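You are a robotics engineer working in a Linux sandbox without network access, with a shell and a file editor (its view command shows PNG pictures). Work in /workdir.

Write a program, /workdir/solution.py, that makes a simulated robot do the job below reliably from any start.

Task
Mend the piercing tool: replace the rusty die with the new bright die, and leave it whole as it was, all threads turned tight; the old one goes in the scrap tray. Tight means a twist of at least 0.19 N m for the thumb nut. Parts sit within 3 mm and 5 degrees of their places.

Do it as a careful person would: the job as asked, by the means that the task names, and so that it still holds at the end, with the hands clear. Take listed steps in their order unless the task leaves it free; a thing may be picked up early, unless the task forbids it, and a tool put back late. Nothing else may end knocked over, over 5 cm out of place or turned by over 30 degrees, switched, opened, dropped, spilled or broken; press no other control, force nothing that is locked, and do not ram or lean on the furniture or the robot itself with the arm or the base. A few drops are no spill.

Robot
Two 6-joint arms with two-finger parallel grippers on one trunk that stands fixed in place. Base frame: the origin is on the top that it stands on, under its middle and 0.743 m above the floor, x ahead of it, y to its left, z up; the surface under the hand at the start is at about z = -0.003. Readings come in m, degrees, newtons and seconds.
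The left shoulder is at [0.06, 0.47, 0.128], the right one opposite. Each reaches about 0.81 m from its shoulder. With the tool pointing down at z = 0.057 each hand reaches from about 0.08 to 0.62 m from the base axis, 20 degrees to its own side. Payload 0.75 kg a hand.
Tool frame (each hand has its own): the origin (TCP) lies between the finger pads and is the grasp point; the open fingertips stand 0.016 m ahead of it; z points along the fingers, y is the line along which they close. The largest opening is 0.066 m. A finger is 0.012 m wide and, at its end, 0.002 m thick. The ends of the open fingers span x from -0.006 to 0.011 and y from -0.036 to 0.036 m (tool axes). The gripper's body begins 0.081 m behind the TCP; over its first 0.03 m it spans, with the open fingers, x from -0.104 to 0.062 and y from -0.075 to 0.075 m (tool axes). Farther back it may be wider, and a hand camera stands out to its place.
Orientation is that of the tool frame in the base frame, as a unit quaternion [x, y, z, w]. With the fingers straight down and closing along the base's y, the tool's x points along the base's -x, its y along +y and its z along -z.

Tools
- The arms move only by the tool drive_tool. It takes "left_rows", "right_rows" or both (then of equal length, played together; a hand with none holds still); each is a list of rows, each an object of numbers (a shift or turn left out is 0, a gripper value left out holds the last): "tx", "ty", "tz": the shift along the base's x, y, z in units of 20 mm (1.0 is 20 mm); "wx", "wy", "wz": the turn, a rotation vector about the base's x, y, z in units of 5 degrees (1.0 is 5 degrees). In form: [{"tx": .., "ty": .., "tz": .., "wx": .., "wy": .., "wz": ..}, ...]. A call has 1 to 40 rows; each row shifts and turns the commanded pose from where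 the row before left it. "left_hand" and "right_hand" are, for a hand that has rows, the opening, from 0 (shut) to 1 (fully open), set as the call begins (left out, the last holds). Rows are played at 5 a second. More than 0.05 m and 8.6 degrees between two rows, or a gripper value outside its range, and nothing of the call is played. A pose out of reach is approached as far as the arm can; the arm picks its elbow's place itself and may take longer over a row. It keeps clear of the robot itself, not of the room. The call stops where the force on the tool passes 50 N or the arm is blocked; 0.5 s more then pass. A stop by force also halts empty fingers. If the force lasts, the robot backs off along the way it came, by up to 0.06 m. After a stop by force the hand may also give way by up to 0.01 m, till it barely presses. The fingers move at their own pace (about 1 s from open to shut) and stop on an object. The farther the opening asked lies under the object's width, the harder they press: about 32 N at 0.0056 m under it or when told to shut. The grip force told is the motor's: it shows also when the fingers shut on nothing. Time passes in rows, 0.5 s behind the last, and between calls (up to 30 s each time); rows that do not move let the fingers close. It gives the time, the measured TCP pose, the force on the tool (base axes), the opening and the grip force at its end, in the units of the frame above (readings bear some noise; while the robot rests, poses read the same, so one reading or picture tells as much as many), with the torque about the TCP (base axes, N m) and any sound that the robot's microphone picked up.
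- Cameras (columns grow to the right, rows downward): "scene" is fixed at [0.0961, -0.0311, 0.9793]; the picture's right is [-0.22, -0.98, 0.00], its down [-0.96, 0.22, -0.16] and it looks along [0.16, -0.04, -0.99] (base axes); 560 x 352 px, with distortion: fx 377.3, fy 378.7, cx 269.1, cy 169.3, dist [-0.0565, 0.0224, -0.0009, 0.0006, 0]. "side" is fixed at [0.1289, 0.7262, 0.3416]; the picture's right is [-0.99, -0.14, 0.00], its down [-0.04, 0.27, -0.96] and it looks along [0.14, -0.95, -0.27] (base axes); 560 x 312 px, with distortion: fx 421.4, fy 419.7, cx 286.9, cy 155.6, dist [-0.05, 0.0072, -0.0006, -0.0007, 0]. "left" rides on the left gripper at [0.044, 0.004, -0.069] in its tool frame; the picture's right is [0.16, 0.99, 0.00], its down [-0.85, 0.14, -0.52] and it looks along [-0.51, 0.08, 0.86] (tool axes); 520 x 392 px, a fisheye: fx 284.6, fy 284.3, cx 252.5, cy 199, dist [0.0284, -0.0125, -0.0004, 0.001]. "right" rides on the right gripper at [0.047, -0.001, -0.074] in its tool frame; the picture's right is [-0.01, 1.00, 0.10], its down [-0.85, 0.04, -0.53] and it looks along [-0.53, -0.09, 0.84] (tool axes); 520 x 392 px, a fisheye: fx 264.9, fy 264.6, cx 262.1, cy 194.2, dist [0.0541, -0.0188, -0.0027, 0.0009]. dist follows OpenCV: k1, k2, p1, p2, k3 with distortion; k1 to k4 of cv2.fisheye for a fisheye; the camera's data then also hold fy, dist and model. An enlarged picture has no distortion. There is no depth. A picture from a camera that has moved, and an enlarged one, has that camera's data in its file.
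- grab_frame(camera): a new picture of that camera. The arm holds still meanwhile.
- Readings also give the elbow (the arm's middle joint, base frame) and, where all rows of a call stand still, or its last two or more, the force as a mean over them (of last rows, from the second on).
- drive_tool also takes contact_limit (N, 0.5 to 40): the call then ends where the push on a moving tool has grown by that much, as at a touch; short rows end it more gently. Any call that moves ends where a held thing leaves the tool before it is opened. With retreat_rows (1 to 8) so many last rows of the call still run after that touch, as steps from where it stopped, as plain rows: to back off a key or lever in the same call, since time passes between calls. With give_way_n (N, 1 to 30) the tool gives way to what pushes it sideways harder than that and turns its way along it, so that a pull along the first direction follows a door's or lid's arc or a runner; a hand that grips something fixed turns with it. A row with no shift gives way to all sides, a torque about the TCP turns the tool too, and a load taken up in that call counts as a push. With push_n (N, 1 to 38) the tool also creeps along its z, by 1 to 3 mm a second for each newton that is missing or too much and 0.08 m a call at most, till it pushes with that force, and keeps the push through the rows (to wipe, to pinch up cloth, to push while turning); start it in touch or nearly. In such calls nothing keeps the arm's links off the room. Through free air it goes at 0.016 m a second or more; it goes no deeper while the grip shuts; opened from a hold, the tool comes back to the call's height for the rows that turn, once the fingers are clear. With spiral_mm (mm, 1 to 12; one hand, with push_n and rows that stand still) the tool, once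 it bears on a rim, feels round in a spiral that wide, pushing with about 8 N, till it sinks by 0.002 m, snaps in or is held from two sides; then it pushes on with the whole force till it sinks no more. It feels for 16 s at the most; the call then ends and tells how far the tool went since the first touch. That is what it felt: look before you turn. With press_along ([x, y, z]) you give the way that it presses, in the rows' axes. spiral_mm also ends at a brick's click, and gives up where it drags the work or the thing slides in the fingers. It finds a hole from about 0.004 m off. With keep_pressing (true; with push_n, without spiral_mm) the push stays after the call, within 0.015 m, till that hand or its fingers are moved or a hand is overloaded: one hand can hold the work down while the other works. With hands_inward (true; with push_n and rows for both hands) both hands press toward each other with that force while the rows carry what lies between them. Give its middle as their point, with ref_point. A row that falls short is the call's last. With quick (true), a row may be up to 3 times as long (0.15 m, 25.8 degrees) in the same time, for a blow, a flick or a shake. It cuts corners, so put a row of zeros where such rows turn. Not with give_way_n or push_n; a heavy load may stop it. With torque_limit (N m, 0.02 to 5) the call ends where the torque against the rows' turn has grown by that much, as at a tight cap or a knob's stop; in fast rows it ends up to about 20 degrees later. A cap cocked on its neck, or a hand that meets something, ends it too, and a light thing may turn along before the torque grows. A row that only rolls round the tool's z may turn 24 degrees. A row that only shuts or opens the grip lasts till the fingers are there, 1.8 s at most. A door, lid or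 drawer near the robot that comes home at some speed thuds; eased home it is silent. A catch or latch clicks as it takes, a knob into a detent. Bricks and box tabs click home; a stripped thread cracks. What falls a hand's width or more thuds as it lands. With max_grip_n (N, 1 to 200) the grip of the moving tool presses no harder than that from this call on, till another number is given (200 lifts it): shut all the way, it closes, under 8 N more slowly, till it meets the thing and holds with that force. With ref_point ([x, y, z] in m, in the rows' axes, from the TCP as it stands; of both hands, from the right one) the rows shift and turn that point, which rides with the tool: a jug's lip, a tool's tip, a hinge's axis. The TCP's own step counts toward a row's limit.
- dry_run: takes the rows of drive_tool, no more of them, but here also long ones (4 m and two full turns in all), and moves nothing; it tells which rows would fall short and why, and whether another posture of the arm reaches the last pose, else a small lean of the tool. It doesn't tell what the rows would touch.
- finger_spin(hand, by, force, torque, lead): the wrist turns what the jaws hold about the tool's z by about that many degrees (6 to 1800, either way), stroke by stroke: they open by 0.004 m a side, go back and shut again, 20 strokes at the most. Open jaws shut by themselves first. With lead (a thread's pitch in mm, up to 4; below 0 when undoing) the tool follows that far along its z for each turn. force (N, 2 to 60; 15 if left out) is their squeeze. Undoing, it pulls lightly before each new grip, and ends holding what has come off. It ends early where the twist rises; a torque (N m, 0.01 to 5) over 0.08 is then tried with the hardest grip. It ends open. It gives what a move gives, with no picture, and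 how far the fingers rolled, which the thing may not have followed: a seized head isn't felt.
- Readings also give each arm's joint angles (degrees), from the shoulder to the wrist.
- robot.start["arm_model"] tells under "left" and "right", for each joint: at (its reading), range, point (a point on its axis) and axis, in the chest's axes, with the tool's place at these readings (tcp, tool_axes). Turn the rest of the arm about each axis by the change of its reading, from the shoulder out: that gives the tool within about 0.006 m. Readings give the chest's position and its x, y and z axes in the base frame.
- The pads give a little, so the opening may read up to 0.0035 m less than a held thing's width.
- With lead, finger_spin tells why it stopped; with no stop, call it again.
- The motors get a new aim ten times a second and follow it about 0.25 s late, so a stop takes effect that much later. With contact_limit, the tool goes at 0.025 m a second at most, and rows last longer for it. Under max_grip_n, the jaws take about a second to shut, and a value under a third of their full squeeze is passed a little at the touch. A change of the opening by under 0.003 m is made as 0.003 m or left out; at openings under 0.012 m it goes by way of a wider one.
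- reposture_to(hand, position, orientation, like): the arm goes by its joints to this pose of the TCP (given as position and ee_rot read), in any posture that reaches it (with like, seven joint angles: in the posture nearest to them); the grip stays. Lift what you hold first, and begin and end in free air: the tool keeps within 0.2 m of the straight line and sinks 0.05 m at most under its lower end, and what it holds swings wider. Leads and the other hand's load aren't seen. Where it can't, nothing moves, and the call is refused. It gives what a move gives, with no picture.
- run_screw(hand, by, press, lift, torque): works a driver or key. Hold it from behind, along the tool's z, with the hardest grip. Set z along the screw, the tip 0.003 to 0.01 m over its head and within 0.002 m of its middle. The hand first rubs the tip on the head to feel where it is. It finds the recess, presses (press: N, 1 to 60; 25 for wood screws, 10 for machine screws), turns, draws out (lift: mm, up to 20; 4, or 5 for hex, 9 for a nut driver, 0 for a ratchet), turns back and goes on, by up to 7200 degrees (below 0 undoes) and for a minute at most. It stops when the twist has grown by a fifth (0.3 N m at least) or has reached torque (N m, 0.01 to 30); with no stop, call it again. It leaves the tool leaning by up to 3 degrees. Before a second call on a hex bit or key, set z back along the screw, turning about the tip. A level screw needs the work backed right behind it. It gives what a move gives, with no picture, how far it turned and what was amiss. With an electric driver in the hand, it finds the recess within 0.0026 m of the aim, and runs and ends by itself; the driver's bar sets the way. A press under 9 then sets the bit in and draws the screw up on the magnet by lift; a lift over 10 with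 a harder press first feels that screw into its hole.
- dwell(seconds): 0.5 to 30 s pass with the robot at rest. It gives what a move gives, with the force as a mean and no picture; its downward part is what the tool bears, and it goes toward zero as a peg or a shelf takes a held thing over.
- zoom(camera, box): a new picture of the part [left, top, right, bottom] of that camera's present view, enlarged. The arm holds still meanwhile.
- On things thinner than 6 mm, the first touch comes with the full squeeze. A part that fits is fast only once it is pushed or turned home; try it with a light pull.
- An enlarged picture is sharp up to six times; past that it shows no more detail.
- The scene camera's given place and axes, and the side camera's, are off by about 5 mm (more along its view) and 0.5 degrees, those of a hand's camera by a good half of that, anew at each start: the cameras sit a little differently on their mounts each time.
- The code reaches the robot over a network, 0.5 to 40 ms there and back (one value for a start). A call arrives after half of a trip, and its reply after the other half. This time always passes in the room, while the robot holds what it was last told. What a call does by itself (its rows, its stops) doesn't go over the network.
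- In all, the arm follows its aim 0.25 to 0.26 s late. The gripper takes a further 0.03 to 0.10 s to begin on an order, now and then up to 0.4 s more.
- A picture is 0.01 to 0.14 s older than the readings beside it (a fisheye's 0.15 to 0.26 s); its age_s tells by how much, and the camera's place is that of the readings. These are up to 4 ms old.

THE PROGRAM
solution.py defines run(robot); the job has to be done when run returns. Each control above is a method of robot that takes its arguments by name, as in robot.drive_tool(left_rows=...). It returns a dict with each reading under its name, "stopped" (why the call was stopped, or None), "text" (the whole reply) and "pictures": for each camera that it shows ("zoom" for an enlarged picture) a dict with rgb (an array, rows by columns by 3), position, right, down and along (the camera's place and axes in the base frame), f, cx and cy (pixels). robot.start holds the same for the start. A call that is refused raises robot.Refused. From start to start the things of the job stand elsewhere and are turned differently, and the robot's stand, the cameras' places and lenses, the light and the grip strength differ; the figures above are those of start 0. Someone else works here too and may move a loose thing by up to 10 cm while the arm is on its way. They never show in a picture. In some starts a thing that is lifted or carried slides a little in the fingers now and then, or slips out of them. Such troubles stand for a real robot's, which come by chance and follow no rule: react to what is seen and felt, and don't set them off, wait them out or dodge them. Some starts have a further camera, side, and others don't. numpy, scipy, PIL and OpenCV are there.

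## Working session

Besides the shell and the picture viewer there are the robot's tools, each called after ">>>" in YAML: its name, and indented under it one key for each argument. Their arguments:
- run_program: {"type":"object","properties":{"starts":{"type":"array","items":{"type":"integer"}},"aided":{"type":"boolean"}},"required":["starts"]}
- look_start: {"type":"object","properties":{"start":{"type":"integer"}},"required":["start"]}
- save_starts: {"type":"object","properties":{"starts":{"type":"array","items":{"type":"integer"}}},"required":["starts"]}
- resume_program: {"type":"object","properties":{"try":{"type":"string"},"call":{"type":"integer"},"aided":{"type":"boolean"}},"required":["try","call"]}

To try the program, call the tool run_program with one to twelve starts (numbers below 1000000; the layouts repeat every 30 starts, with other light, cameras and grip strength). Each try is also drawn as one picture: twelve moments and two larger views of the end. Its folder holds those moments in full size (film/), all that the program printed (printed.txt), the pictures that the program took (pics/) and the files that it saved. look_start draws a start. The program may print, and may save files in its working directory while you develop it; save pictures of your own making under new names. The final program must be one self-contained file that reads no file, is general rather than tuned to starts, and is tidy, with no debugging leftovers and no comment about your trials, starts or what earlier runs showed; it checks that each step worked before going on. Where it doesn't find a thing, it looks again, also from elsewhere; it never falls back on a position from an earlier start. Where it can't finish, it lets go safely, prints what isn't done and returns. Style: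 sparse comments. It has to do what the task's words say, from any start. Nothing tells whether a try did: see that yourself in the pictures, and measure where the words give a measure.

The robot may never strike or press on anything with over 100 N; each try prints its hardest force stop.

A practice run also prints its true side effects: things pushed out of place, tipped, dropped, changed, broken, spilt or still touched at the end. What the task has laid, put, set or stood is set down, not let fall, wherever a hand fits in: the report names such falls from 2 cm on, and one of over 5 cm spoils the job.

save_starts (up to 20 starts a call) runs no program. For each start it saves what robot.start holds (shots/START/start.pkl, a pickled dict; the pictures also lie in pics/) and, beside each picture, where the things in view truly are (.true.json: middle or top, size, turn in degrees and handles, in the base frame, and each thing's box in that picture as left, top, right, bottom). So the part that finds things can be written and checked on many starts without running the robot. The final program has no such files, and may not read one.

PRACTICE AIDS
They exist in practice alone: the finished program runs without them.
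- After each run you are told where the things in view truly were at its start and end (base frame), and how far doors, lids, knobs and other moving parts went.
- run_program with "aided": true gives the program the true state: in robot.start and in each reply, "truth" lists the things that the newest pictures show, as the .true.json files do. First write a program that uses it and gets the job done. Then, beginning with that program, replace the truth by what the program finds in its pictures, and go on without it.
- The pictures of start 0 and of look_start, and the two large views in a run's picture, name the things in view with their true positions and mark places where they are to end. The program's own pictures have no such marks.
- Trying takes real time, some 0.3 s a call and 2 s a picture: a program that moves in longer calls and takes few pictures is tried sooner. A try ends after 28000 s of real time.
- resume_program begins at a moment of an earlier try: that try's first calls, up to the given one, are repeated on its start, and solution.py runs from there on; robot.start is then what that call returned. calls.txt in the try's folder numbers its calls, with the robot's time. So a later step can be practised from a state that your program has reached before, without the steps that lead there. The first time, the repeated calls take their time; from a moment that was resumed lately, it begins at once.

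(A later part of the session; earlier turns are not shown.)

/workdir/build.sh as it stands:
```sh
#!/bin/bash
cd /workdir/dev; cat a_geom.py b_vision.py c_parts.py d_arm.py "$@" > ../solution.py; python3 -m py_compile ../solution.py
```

View /tmp/m.png

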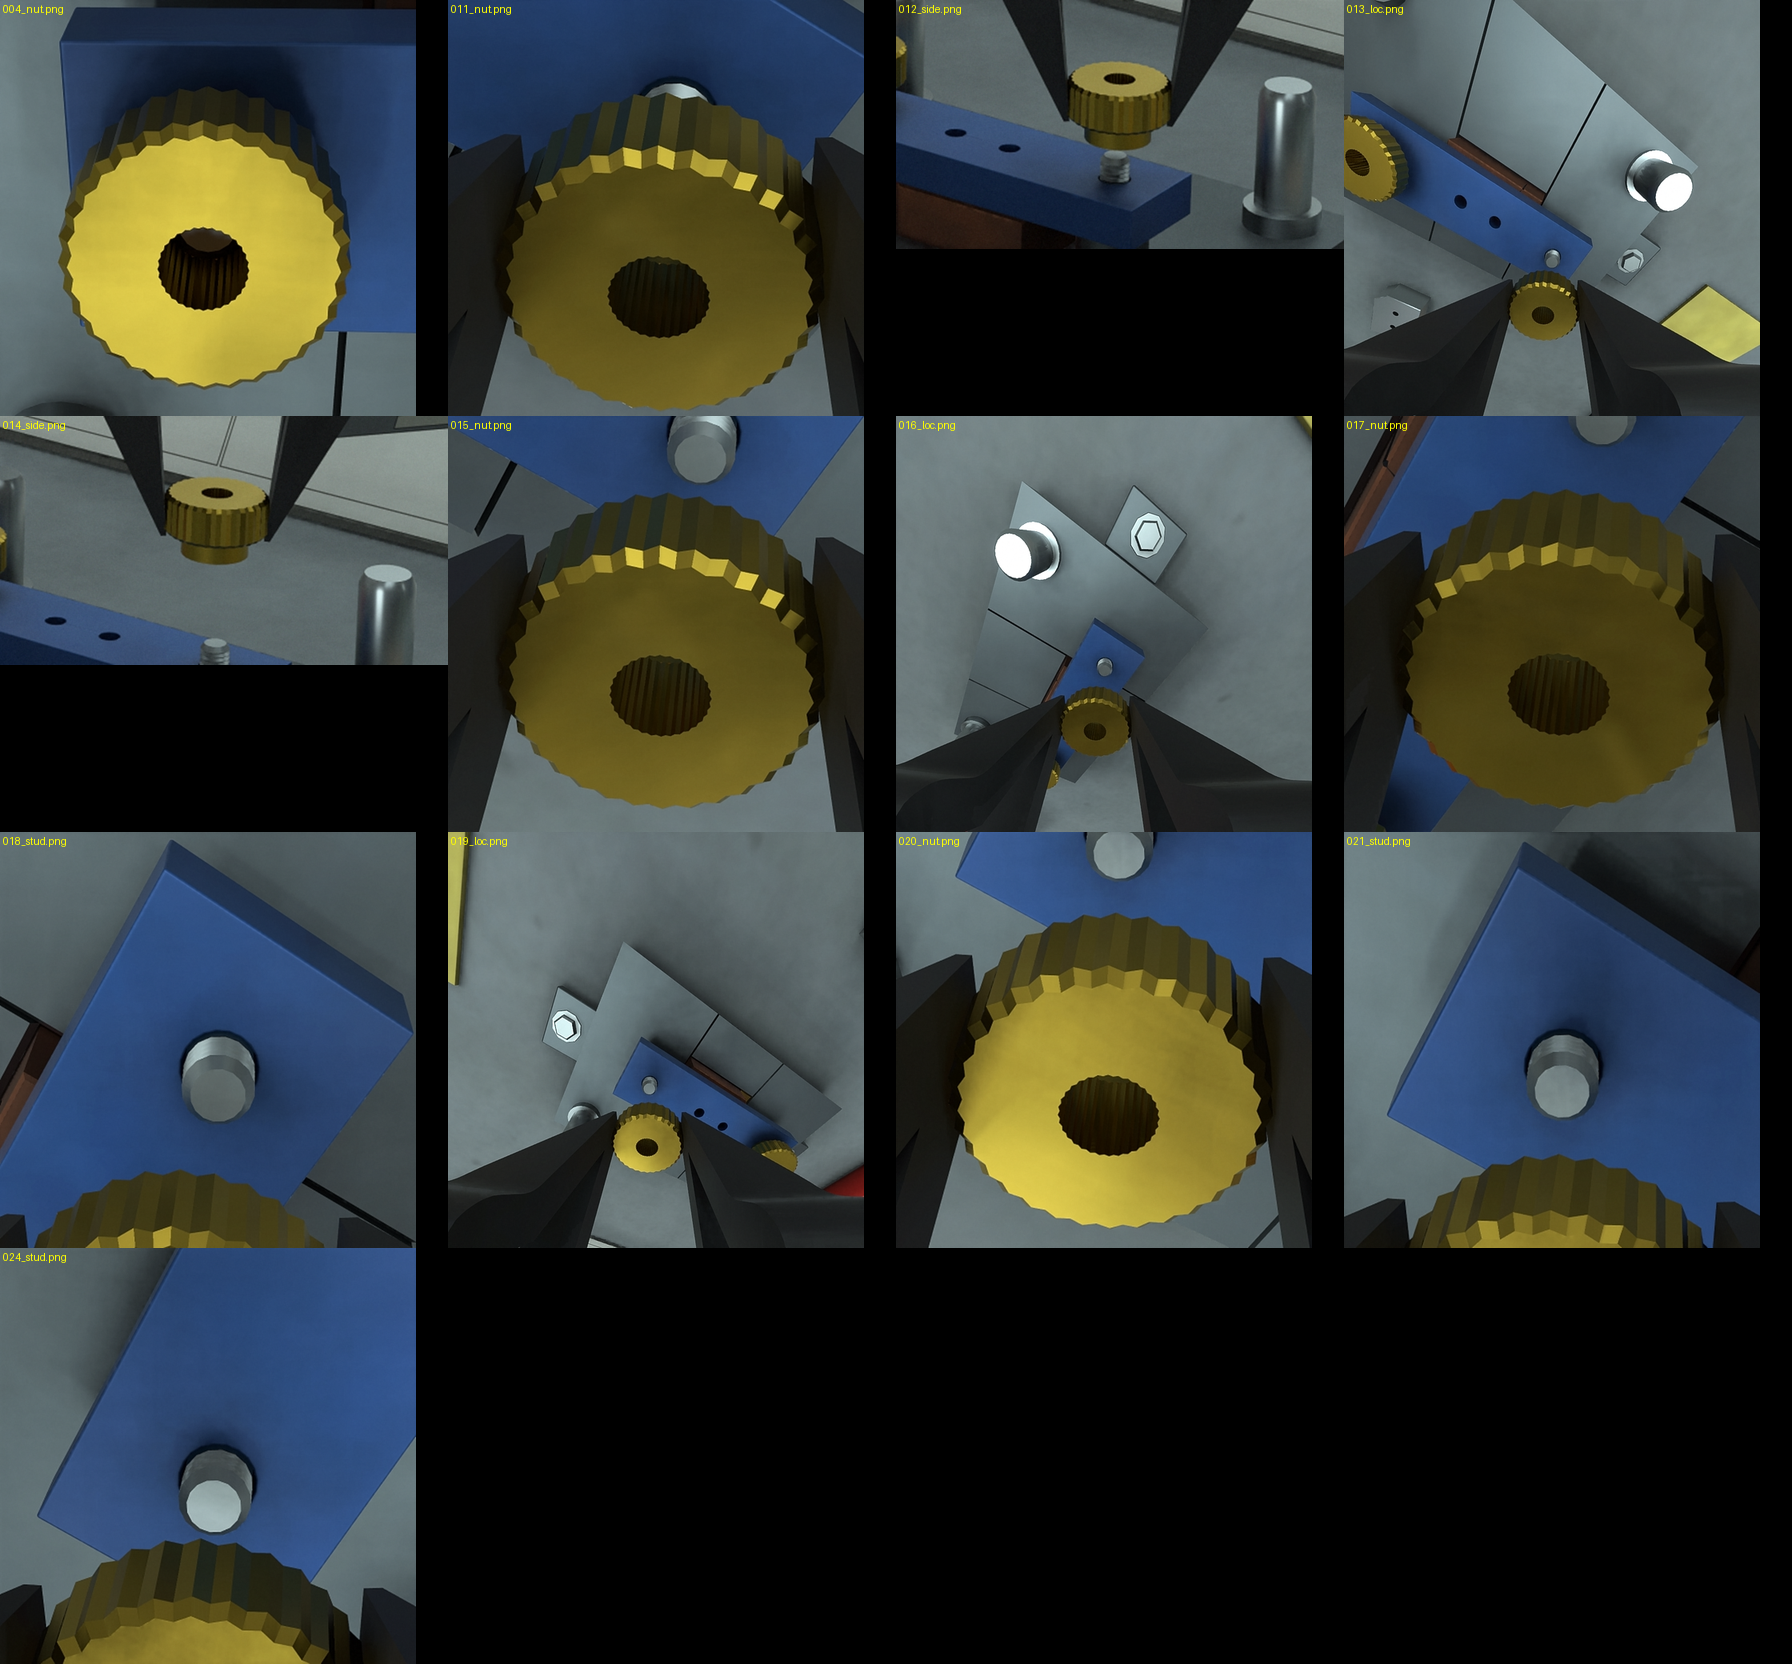

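```bash
cd /workdir/dev && ls -la && cat a_geom.py b_vision.py
```

```text
total 84
drwxr-xr-x 2 agent agent 4096 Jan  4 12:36 .
drwxr-xr-x 8 agent agent 4096 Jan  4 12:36 ..
-rw-r--r-- 1 agent agent 1593 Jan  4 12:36 a_geom.py
-rw-r--r-- 1 agent agent 9324 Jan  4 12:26 b_vision.py
-rw-r--r-- 1 agent agent 2167 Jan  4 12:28 ba.py
-rw-r--r-- 1 agent agent 3286 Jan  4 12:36 c_parts.py
-rw-r--r-- 1 agent agent 4212 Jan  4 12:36 d_arm.py
-rw-r--r-- 1 agent agent  730 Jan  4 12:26 dbg.py
-rw-r--r-- 1 agent agent 1264 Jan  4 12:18 e1.py
-rw-r--r-- 1 agent agent 1099 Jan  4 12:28 e2.py
-rw-r--r-- 1 agent agent 1392 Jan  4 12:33 e3.py
-rw-r--r-- 1 agent agent 1233 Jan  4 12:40 e4.py
-rw-r--r-- 1 agent agent 3039 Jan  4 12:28 lib0.py
-rw-r--r-- 1 agent agent 3239 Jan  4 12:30 t1.py
-rw-r--r-- 1 agent agent 1104 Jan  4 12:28 t2.py
-rw-r--r-- 1 agent agent 1071 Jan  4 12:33 t3.py
-rw-r--r-- 1 agent agent 1441 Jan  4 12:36 t4.py
-rw-r--r-- 1 agent agent 4027 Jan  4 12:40 x_common.py
"""Mend the piercing tool: swap its rusty die for the bright one and rebuild it."""
import cv2
import numpy as np
from scipy.spatial import ConvexHull
from scipy.spatial.transform import Rotation

MM = 1e-3
DEG = np.pi / 180
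UP = np.array([0.0, 0.0, 1.0])
DOWN = np.diag([-1.0, 1.0, -1.0])


class Trouble(Exception):
    """A step that did not work out."""


# ---------------------------------------------------------------- geometry

def rot(vector):
    return Rotation.from_rotvec(vector).as_matrix()


def rotvec(matrix):
    return Rotation.from_matrix(matrix[:3, :3]).as_rotvec()


def pose(turn=None, place=(0, 0, 0)):
    T = np.eye(4)
    T[:3, :3] = np.eye(3) if turn is None else turn[:3, :3]
    T[:3, 3] = place
    return T


def flat(place, yaw=0.0):
    return pose(rot(UP * yaw), place)


def shift(x=0.0, y=0.0, z=0.0):
    return pose(place=(x, y, z))


def inv(T):
    return pose(T[:3, :3].T, -T[:3, :3].T @ T[:3, 3])


def carry(T, points):
    return np.asarray(points) @ T[:3, :3].T + T[:3, 3]


def yaw_of(T):
    return np.arctan2(-T[0, 1], T[1, 1])


def tilt_of(T):
    return np.arccos(min(1.0, abs(T[2, 2])))


def wrap(angle, period=2 * np.pi):
    return (angle + period / 2) % period - period / 2


def norm(v):
    return np.linalg.norm(v, axis=-1)


def unit(v):
    return v / (norm(v)[..., None] + 1e-12)


def gap(A, B):
    """Shift and turn, in base axes, that lead from pose B to pose A."""
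    return np.r_[A[:3, 3] - B[:3, 3], rotvec(A[:3, :3] @ B[:3, :3].T)]


def moved(T, step):
    return pose(rot(step[3:6]) @ T[:3, :3], T[:3, 3] + step[:3])


# ---------------------------------------------------------------- pictures

class View:
    """A picture with its lens and the camera's pose."""

    def __init__(self, data):
        self.rgb = np.asarray(data["rgb"])
        self.height, self.width = self.rgb.shape[:2]
        axes = np.column_stack([data["right"], data["down"], data["along"]])
        self.pose = pose(rot(rotvec(axes)), data["position"])
        self.focal = np.array([data["f"], data.get("fy", data["f"])], float)
        self.centre = np.array([data["cx"], data["cy"]], float)
        self.model, self.dist = data.get("model"), data.get("dist")
        self.tone = cv2.GaussianBlur(np.sqrt(self.rgb.astype(np.float32) + 4), (0, 0), 0.7)

    @property
    def eye(self):
        return self.pose[:3, 3]

    def depth(self, points):
        return (points - self.eye) @ self.pose[:3, 2]

    def project(self, points):
        local = (points - self.eye) @ self.pose[:3, :3]
        plane = local[..., :2] / np.maximum(local[..., 2:], 1e-4)
        r = norm(plane)[..., None] + 1e-9
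        if self.model == "fisheye":
            t = np.arctan(r)
            plane = plane * t / r * (1 + sum(k * t ** (2 * i + 2) for i, k in enumerate(self.dist)))
        elif self.dist is not None:
            r = np.minimum(r, 1.3)
            plane = plane * (1 + self.dist[0] * r ** 2 + self.dist[1] * r ** 4)
        return plane * self.focal + self.centre

    def rays(self, pixels):
        plane = (np.asarray(pixels, float) - self.centre) / self.focal
        return unit(np.concatenate([plane, np.ones_like(plane[..., :1])], -1)) @ self.pose[:3, :3].T

    def on_level(self, pixels, z):
        rays = self.rays(pixels)
        return self.eye + rays * ((z - self.eye[2]) / np.minimum(rays[..., 2:], -1e-3))

    def shows(self, pixels, margin=2):
        return np.all((pixels > margin) & (pixels < np.array([self.width, self.height]) - 1 - margin), -1)

    def colours(self, points):
        return sample(self.tone, self.project(points)) ** 2


def sample(image, pixels):
    grid = np.clip(pixels, -1e4, 1e4).astype(np.float32).reshape(len(pixels), -1, 2)
    values = cv2.remap(image, grid, None, cv2.INTER_LINEAR, borderMode=cv2.BORDER_REPLICATE)
    return values.reshape(pixels.shape[:-1] + image.shape[2:])


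# ---------------------------------------------------------------- part models

STEP, DARK, GROOVE = range(3)


class Shape:
    """Edge samples and convex solids of a rigid part.

    A DARK edge is darker on the side that its `across` vector points to.
    """

    def __init__(self):
        self.points, self.along, self.across = (np.zeros((0, 3)) for _ in range(3))
        self.kinds = np.zeros(0, int)
        self.solids = []

    def add(self, points, along, across, kinds):
        self.points = np.vstack([self.points, points])
        self.along = np.vstack([self.along, np.broadcast_to(along, points.shape)])
        self.across = np.vstack([self.across, np.broadcast_to(across, points.shape)])
        self.kinds = np.r_[self.kinds, np.broadcast_to(kinds, len(points))]

    def line(self, a, b, kind=STEP, pitch=2.0):
        a, b = np.array(a, float), np.array(b, float)
        count = max(2, int(norm(b - a) / pitch))
        steps = np.linspace(0, 1, count + 2)[1:-1, None]
        self.add(a + steps * (b - a), unit(b - a), np.cross(unit(b - a), UP), kind)

    def outline(self, corners, z, kind=STEP, pitch=2.0):
        for a, b in zip(corners, np.roll(corners, -1, 0)):
            self.line((*a, z), (*b, z), kind, pitch)

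    def ring(self, centre, radius, kind=STEP, hole=False, count=20):
        out = np.c_[circle((0, 0), 1, count), np.zeros(count)]
        self.add(np.array(centre) + radius * out, np.cross(UP, out), -out if hole else out, kind)

    def prism(self, corners, low, high):
        sides = unit(np.roll(corners, -1, 0) - corners)
        normals = np.c_[sides[:, 1], -sides[:, 0], np.zeros(len(sides))]
        offsets = np.sum(normals[:, :2] * corners, 1)
        self.solids.append((np.vstack([normals, UP, -UP]), np.r_[offsets, high, -low]))

    def at(self, T, scale=1.0):
        out, R = Shape(), T[:3, :3]
        out.add(carry(T, self.points * scale), self.along @ R.T, self.across @ R.T, self.kinds)
        out.solids = [(n @ R.T, d * scale + n @ R.T @ T[:3, 3]) for n, d in self.solids]
        return out

    def bulk(self):
        out = Shape()
        out.solids = self.solids
        return out

    def __add__(self, other):
        out = self.at(np.eye(4))
        out.add(other.points, other.along, other.across, other.kinds)
        out.solids = self.solids + other.solids
        return out

    def hides(self, eye, points):
        rays = unit(eye - points)
        hidden = np.zeros(len(points), bool)
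        for normals, offsets in self.solids:
            room = offsets - 0.15 * MM - points @ normals.T
            rate = rays @ normals.T
            reach = room / np.where(abs(rate) < 1e-9, 1e-9, rate)
            enter = np.where(rate <= -1e-9, reach, 0).max(1)
            leave = np.where(rate > -1e-9, reach, np.inf).min(1)
            hidden |= np.maximum(enter, 0) < np.minimum(leave, norm(eye - points))
        return hidden


def circle(centre, radius, count=12):
    angles = np.arange(count) * 2 * np.pi / count
    return np.array(centre) + radius * np.c_[np.cos(angles), np.sin(angles)]


def rectangle(x0, x1, y0, y1):
    return np.array([(x0, y0), (x1, y0), (x1, y1), (x0, y1)], float)


# ---------------------------------------------------------------- fitting models to pictures

class Edges:
    """The edges that a picture shows across each visible sample of a shape."""

    def __init__(self, view, shape, reach):
        pixels = view.project(shape.points)
        seen = view.shows(pixels, 4) & (view.depth(shape.points) > 0.02)
        seen[seen] = ~shape.hides(view.eye, shape.points[seen])
        self.index = np.flatnonzero(seen)
        self.points, self.pixels, self.kinds = shape.points[seen], pixels[seen], shape.kinds[seen]
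        if len(self.index) < 8:
            raise Trouble("the part is out of sight")
        along = unit(view.project(self.points + 0.1 * MM * shape.along[seen]) - self.pixels)
        across = view.project(self.points + 0.1 * MM * shape.across[seen]) - self.pixels
        normals = along[:, ::-1] * (1, -1)
        self.normals = normals * np.where(np.sum(normals * across, 1) < 0, -1, 1)[:, None]
        steps = np.arange(-reach - 4, reach + 4.1, 0.5)
        spots = self.pixels[:, None] + steps[None, :, None] * self.normals[:, None]
        tone = np.mean([sample(view.tone, spots + k * along[:, None]) for k in (-1.5, 0, 1.5)], 0)
        grey = tone.mean(2)
        slope = np.roll(tone, -2, 1) - np.roll(tone, 2, 1)
        trough = np.minimum(np.roll(grey, 6, 1), np.roll(grey, -6, 1)) - grey
        response = np.choose(self.kinds[:, None], [norm(slope) / 3 ** 0.5, -slope.mean(2), trough])
        before, here, after = response[:, 7:-9], response[:, 8:-8], response[:, 9:-7]
        peak = (here > before) & (here >= after) & (here > 0.15)
        self.offsets = steps[8:-8] + np.where(peak, 0.25 * (after - before) / (2 * here - before - after + 1e-6), 0)
        self.strength = np.where(peak, here ** 2 / (here ** 2 + 0.5 ** 2) * (1 + here / 4), 0)

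    def match(self, expected, blur):
        """Soft choice of an edge near each expected offset, and its weight."""
        weights = self.strength * np.exp(-0.5 * ((self.offsets - expected[:, None]) / blur) ** 2)
        total = weights.sum(1)
        return (weights * self.offsets).sum(1) / (total + 1e-9), total / (total + 0.3)


class Fit:
    """Moves a shape about `pivot` until its edges lie on those of the picture.

    `freedom` holds the expected errors: three shifts and turns in the pivot's axes, and the size.
    """

    def __init__(self, view, shape, pivot, freedom, reach=12):
        freedom = np.r_[freedom, np.zeros(7 - len(freedom))]
        local = shape.at(inv(pivot))
        x = np.zeros(7)

        def placed(x):
            step = x * freedom
            return pivot @ pose(rot(step[3:6]), step[:3]), 1 + step[6]

        def offsets(x):
            T, size = placed(x)
            pixels = view.project(carry(T, local.points[edges.index] * size))
            return np.sum((pixels - edges.pixels) * edges.normals, 1)

        cover = getattr(view, "cover", Shape())
        for span, blurs in ((reach, np.geomspace(reach / 2, 2, 7)), (5, (2, 1.5, 1.2, 1, 0.8, 0.8))):
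            edges = Edges(view, local.at(*placed(x)) + cover, span)
            slopes = np.column_stack([offsets(x + 0.01 * e) - offsets(x) for e in np.eye(7)]) / 0.01
            for blur in blurs:
                now = offsets(x)
                found, weights = edges.match(now, blur)
                weighted = slopes.T * weights / (2 * blur) ** 2
                information = weighted @ slopes + np.eye(7)
                x += np.linalg.solve(information, weighted @ (found - now) - x)
        self.pose, self.size = placed(x)
        self.motion = self.pose @ inv(pivot)
        self.spread = np.linalg.inv(information) * np.outer(freedom, freedom)
        self.edges, self.found, self.weights = edges, found, weights
        self.share = np.mean(weights > 0.4)
        self.count = int(np.sum(weights > 0.4))
```

```bash
cd /workdir/dev && cat c_parts.py d_arm.py x_common.py e4.py build.sh
```

```text
# The parts' proportions, in mm for a plate 108 mm long; their true size is measured.
# The tool's frame: origin on the bench under the die, x along the plate, y toward the pillars.
DECK, POCKET_FLOOR, PLATE_SEAT, STUD_TOP = 22.4, 16.8, 35.45, 54.0
STUDS = (-40.0, 40.0)
PLATE_HEIGHT, DIE_HEIGHT, NUT_HEIGHT, NUT_COLLAR = 11.15, 18.4, 15.7, 6.0
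NUT_SEAT = PLATE_SEAT + PLATE_HEIGHT
NUT_RADIUS = 13.0
PLATE_OUTLINE = rectangle(-54, 54, -14.85, 14.85)
DIE_OUTLINE = np.array([(-14.5, -16.7), (23.2, -16.7), (23.2, 16.7), (-23.2, 16.7), (-23.2, -8.0)])


def base_shape():
    shape = Shape()
    deck = rectangle(-79.2, 79.2, -42, 65.1)
    shape.outline(deck, DECK, pitch=4)
    shape.prism(deck, 0, DECK)
    for side in (-1, 1):
        shape.line((side * 24.1, -42, DECK), (side * 24.1, -18, DECK), GROOVE, 1.2)
        shape.line((side * 24.1, 18, DECK), (side * 24.1, 65.1, DECK), GROOVE, 1.5)
        pillar, bolt = (side * 61.4, 50.2), (side * 93, 9.27)
        shape.ring((*pillar, 61.4), 6.1, DARK)
        shape.ring((*pillar, 28), 10.25)
        shape.prism(circle(pillar, 7.7), DECK, 60)
        shape.outline(rectangle(*sorted((side * 70, side * 103.6)), -7, 25.3), 6.7, pitch=3)
        shape.ring((*bolt, 8), 8.2, DARK)
        shape.prism(circle(bolt, 6.5), 8, 13)
    for x in STUDS:
        shape.prism(circle((x, 0), 8.5), DECK, PLATE_SEAT)
        shape.prism(circle((x, 0), 3.5), PLATE_SEAT, STUD_TOP)
    return shape


def plate_shape():
    shape = Shape()
    shape.outline(PLATE_OUTLINE, PLATE_HEIGHT)
    shape.outline(PLATE_OUTLINE, 0)
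    shape.prism(PLATE_OUTLINE, 0, PLATE_HEIGHT)
    for x in STUDS:
        shape.ring((np.sign(x) * 8.38, 0, PLATE_HEIGHT), 2.5, DARK, hole=True, count=16)
        shape.ring((x, 0, PLATE_HEIGHT), 4.3, hole=True)
    return shape


def nut_shape():
    shape = Shape()
    shape.ring((0, 0, NUT_HEIGHT), 12.1, count=40)
    shape.ring((0, 0, NUT_HEIGHT), 3.9, DARK, hole=True, count=30)
    shape.prism(circle((0, 0), NUT_RADIUS + 0.6), NUT_COLLAR, NUT_HEIGHT)
    shape.prism(circle((0, 0), 8.2), 0, NUT_COLLAR)
    return shape


def die_shape():
    shape = Shape()
    shape.outline(DIE_OUTLINE, DIE_HEIGHT)
    shape.prism(DIE_OUTLINE, 0, DIE_HEIGHT)
    for x in (-8.38, 8.38):
        shape.ring((x, 0, DIE_HEIGHT), 2.3, DARK, hole=True, count=16)
    return shape


BASE, PLATE, NUT, DIE = base_shape(), plate_shape(), nut_shape(), die_shape()
TIP, PAD_MIDDLE = 16 * MM, 3.4 * MM


def finger_edges(opening):
    shape = Shape()
    for side in (-1, 1):
        for a, b in (((-1.6, 0, 16), (8.4, 0, 16)), ((-1.6, 0, 16), (-6.5, 0, -14)),
                     ((8.3, 2.95, 15), (14.2, 15.4, -14))):
            a, b, inside = (np.array([a, b, (4, 0, -5)]) * MM + (0, opening / 2, 0)) * (1, side, 1)
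            shape.add(np.linspace(a, b, 20)[1:-1], unit(b - a), unit(inside - (a + b) / 2), DARK)
    return shape


def finger_bulk(opening):
    shape = Shape()
    levels = ((17.5, (-3, 10), (-1.2, 4)), (-50, (-15, 26), (-1.2, 38)))
    corners = np.array([(x, y, z) for z, xs, ys in levels for x in xs for y in ys]) * MM
    for side in (-1, 1):
        planes = ConvexHull((corners + (0, opening / 2, 0)) * (1, side, 1)).equations
        shape.solids.append((planes[:, :3], -planes[:, 3]))
    return shape


# ---------------------------------------------------------------- the arm

JOINTS = [0, 1, 3, 4, 5, 6]
FRICTION = np.array([0.30, 0.55, 0.40, 0.17, 0.12, 0.25]) * DEG
ROW_UNITS = np.array([0.02] * 3 + [5 * DEG] * 3)


class Arm:
    """One arm. Poses are true ones: `error` leads from the motors' reading to the true pose."""

    def __init__(self, robot, side):
        self.robot, self.side, self.reply = robot, side, robot.start
        model, chest = robot.start["arm_model"][side], np.array(robot.start["chest position"])
        self.home_angles = np.array(model["at"])[JOINTS] * DEG
        self.limits = np.array(model["range"])[JOINTS] * DEG
        self.pivots = np.array(model["point"])[JOINTS] + chest
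        self.axes = unit(np.array(model["axis"])[JOINTS])
        self.home = pose(rot(rotvec(np.array(model["tool_axes"]).T)), model["tcp"] + chest)
        self.mount = inv(self.read) @ View(robot.start["pictures"][side]).pose
        self.aim = self.read
        self.error = np.zeros(6)
        self.sag = np.zeros(6)

    def value(self, name):
        return np.array(self.reply[f"{self.side}_{name}"], float)

    @property
    def read(self):
        return pose(Rotation.from_quat(self.value("ee_rot")).as_matrix(), self.value("position"))

    @property
    def pose(self):
        return moved(self.read, self.error)

    @property
    def opening(self):
        return float(self.value("gripper_width"))

    @property
    def angles(self):
        return self.value("joint angles")[JOINTS] * DEG

    def forward(self, angles):
        T, axes, pivots = np.eye(4), [], []
        for axis, pivot, angle in zip(self.axes, self.pivots, angles - self.home_angles):
            axes.append(T[:3, :3] @ axis)
            pivots.append(carry(T, pivot))
            R = rot(axis * angle)
            T = T @ pose(R, pivot - R @ pivot)
        T = T @ self.home
        return T, np.hstack([np.cross(axes, T[:3, 3] - pivots), axes]).T

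    def inverse(self, target, angles=None):
        angles = self.angles if angles is None else angles.copy()
        for _ in range(40):
            T, jacobian = self.forward(angles)
            step = np.linalg.solve(jacobian.T @ jacobian + 1e-6 * np.eye(6), jacobian.T @ gap(target, T))
            angles += step * min(1.0, 0.3 / (abs(step).max() + 1e-12))
            if abs(step).max() < 1e-4:
                break
        return angles

    def send(self, steps, hand=None, **options):
        rows = [dict(zip(("tx", "ty", "tz", "wx", "wy", "wz"), map(float, s / ROW_UNITS))) for s in steps]
        if hand is not None:
            options[f"{self.side}_hand"] = float(hand)
        self.reply = self.robot.drive_tool(**{f"{self.side}_rows": rows}, **options)
        for step in steps:
            self.aim = moved(self.aim, step)

    def steer(self, aim, pace=0.03, rest=0, **options):
        way = gap(aim, self.aim)
        count = int(max(norm(way[:3]) / pace, norm(way[3:]) / (8 * DEG))) + 1
        self.send([way / count] * count + [np.zeros(6)] * rest, **options)

    def wait(self, rows=1, **options):
        self.send([np.zeros(6)] * rows, **options)

    def move(self, target, **options):
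        """One straight move, aimed beyond the joints' sag and friction."""
        before = self.inverse(self.read)
        wanted = self.inverse(moved(target, -self.error))
        push = np.clip((wanted - before) / (0.08 * DEG), -1, 1)
        aimed = wanted + self.sag + FRICTION * push
        self.steer(self.forward(aimed)[0], **options)
        after = self.inverse(self.read)
        lag = aimed - after
        slid = abs(after - before) > 0.1 * DEG
        seen = np.where(slid, lag - FRICTION * np.sign(after - before),
                        np.clip(self.sag, lag - 0.8 * FRICTION, lag + 0.8 * FRICTION))
        self.sag += np.where(abs(after - before) > 3 * DEG, 0.9, 0.5) * (seen - self.sag)

    def settle(self, target, side=0.5 * MM, height=1 * MM, turn=1 * DEG, tries=12):
        for _ in range(tries):
            miss = gap(target, self.pose)
            if norm(miss[:2]) < side and abs(miss[2]) < height and norm(miss[3:]) < turn:
                return True
            self.move(target)
        return False


import pickle, builtins
np.set_printoptions(precision=2,suppress=True,linewidth=220)
_log=open('log.txt','a',buffering=1)
def print(*a,**k): builtins.print(*a,**k,file=_log)
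U=np.array([MM]*3+[DEG]*3)
class X:
    def __init__(s,robot):
        s.r=robot; s.a=Arm(robot,'right'); s.n=0; s.lens={k:View(p) for k,p in robot.start['pictures'].items()}
        T=robot.start['truth']; t=[t for t in T if t['name']=='stripper plate'][0]
        s.s=t['size'][0]/.108; s.u=s.s*MM; s.T=flat(np.array(t['centre'])-[0,0,.041*s.s],t['yaw']*DEG); s.truth=T
        if robot.start['left_position'][1]<0.3: Arm(robot,'left').move(pose(DOWN,[0.25,0.35,0.28]))
    def L(s,x,y,z,yaw=0): return s.T@flat(np.array([x,y,z])*s.u,yaw*DEG)
    def zoom(s,cam,pts,name,pad=1.0):
        l=s.lens[cam]
        if cam=='right': l.pose=s.a.pose@s.a.mount
        uv=l.project(np.array(pts)); lo,hi=uv.min(0),uv.max(0); c=(lo+hi)/2; h=(hi-lo)/2*pad
        box=np.clip(np.r_[c-h,c+h],0,[l.width,l.height]*2)
        r=s.r.zoom(camera=cam,box=[int(v) for v in box]); v=View(r['pictures']['zoom']); s.truth=r.get('truth')
        if cam=='right': v.pose=s.a.pose@s.a.mount; v.cover=finger_bulk(s.a.opening).at(s.a.pose)
        s.n+=1; v.name=f'{s.n:03d}_{name}'; cv2.imwrite(v.name+'.png',v.rgb[...,::-1]); v.data=r['pictures']['zoom']; s.save(v); return v
    def save(s,v): pickle.dump(dict(pic=v.data,cam=v.pose,H=s.a.pose,w=s.a.opening,T=s.T,s=s.s,truth=s.truth),open(v.name+'.pkl','wb'))
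    def around(s,p,r): return [np.array(p)+r*k*e for e in np.eye(3) for k in (-1,1)]
    def side(s,name='side',r=.035): s.zoom('side',s.around(carry(s.a.pose,[0,0,.015]),r),name)
    def wide(s,name): return s.zoom('right',carry(s.a.pose,[[.08,0,.02],[0,.07,.02],[0,-.07,.02],[-.03,0,.02]]),name)
    def calib(s):
        s.a.wait(); v=s.zoom('right',carry(s.a.pose,finger_edges(s.a.opening).points),'tips',1.1); del v.cover
        rng=np.random.default_rng(0); fs=[]
        for i in range(12):
            P=s.a.pose@shift(*rng.normal(size=3)*2.5*MM); fs.append(Fit(v,finger_edges(s.a.opening).at(P),P,[.004]*3,20))
        F=max(fs,key=lambda f:f.weights.sum()); print('tips',F.share,(inv(s.a.pose)@F.pose)[:3,3]/MM); s.a.mount=inv(F.pose)@v.pose
    def locate(s,M,name='loc',n=1):
        s.a.wait(); v=s.wide(name); H=s.a.pose; rng=np.random.default_rng(0); best=None
        for i in range(n):
            C=np.eye(4) if i==0 else moved(H,rng.normal(size=6)*[.005,.005,.004,.03,.03,.02])@inv(H)
            F=Fit(v,M.at(C),pose(place=H[:3,3]),[.005]*3+[.03]*3,14)
            if best is None or F.count>best[0].count: best=F,F.motion@C
        F,C=best; s.a.error=gap(inv(C)@H,s.a.read); v.pose=inv(C)@v.pose; s.save(v); print(v.name,'share %.2f'%F.share,F.count,s.a.error/U); return v
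    def show(s,tag=''):
        a=s.a; print(tag,'t',a.reply['time'],'at',carry(inv(s.T),a.pose[:3,3])/s.u,'tilt',a.pose[:2,2]/DEG,'aim-read',gap(a.aim,a.read)/U,'F',a.value('wrist_force'),a.value('torque'),'w',a.opening,a.value('gripper_force'),'j6 %.0f'%(a.angles[5]/DEG),a.reply['stopped'],[l for l in a.reply['text'].split('\n') if not l.startswith(('left_','right_','time','chest','right joints'))])
    def true(s,*names):
        for t in s.truth:
            if t['name'] in names: print('   TRUE',t['name'],carry(inv(s.T),t['centre'])/s.u,t['yaw'],t['tilt'])
    def go(s,T,**k):
        t=s.a.reply['time']; ok=s.a.settle(T,**k); print('   go',ok,round(s.a.reply['time']-t,1),gap(T,s.a.pose)/U)
    def roll(s,deg,pace=20,**k):
        n=int(abs(deg)/pace)+1; s.a.send([np.r_[0,0,0,s.a.aim[:3,2]*deg*DEG/n]]*n,**k)
    def here(s,p): return flat(p,yaw_of(s.a.pose))@pose(DOWN)@shift(z=-TIP)
    def nut(s,N,name='nut',free=(.002,.002,.003,.05,.05,0)):
        v=s.zoom('right',s.around(carry(N,[0,0,.009]),.02),name); F=Fit(v,NUT.at(N,s.u),N@shift(z=.012),free,40)
        N=F.motion@N; v.N=N; print('   nut %.2f'%F.share,carry(inv(s.T),N[:3,3])/s.u,N[:2,2]/DEG,'in hand',carry(inv(s.a.pose),N[:3,3])/MM); pickle.dump(N,open(v.name+'.N','wb')); return N
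def run(robot):
    x=X(robot); a=x.a; L=x.L; D=flat((0,0,0),90*DEG)@pose(DOWN)
    M=BASE.at(x.T,x.u)+PLATE.at(L(0,0,PLATE_SEAT),x.u)+DIE.at(L(0,0,POCKET_FLOOR),x.u).bulk()
    for k in STUDS: M=M+NUT.at(L(k,0,NUT_SEAT+1),x.u).bulk()
    a.move(L(0,15,150)@D); x.calib(); x.locate(M,n=50)
    k=40; N=L(k,0,NUT_SEAT)
    P=lambda dz=0: N[:3,3]+[0,0,(NUT_COLLAR-2)*x.u+dz]
    x.go(x.here(P(.03))); a.wait(hand=.64); x.locate(M); N=x.nut(N)
    x.roll(150-a.angles[5]/DEG); x.go(x.here(P(.012)))
    for i in range(12):
        x.go(x.here(P())); a.wait(hand=0); x.show('shut')
        x.roll(-300); x.show('rolled'); z=a.pose[2,3]; A=a.aim.copy()
        a.steer(shift(z=.012)@a.aim,pace=.004); x.show('pull'); a.wait(); N=x.nut(N if a.pose[2,3]-z<.003 else shift(z=a.pose[2,3]-z)@N); x.true('thumb nut')
        if a.pose[2,3]-z>.004: break
        a.steer(A); a.wait(hand=.64); x.roll(300); x.show('back'); N=L(k,0,carry(inv(x.T),N[:3,3])[2]/x.u)
    x.side(); Hn=inv(a.pose)@N
    a.move(shift(z=.02)@a.pose,pace=.005); x.show('up'); x.locate(M); x.side(); x.nut(a.pose@Hn); x.true('thumb nut')
    for i in range(3):
        x.roll(90); x.locate(M); x.nut(a.pose@Hn); x.zoom('right',x.around(L(k,0,NUT_SEAT)[:3,3],.025),'stud')cat: build.sh: No such file or directory
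```

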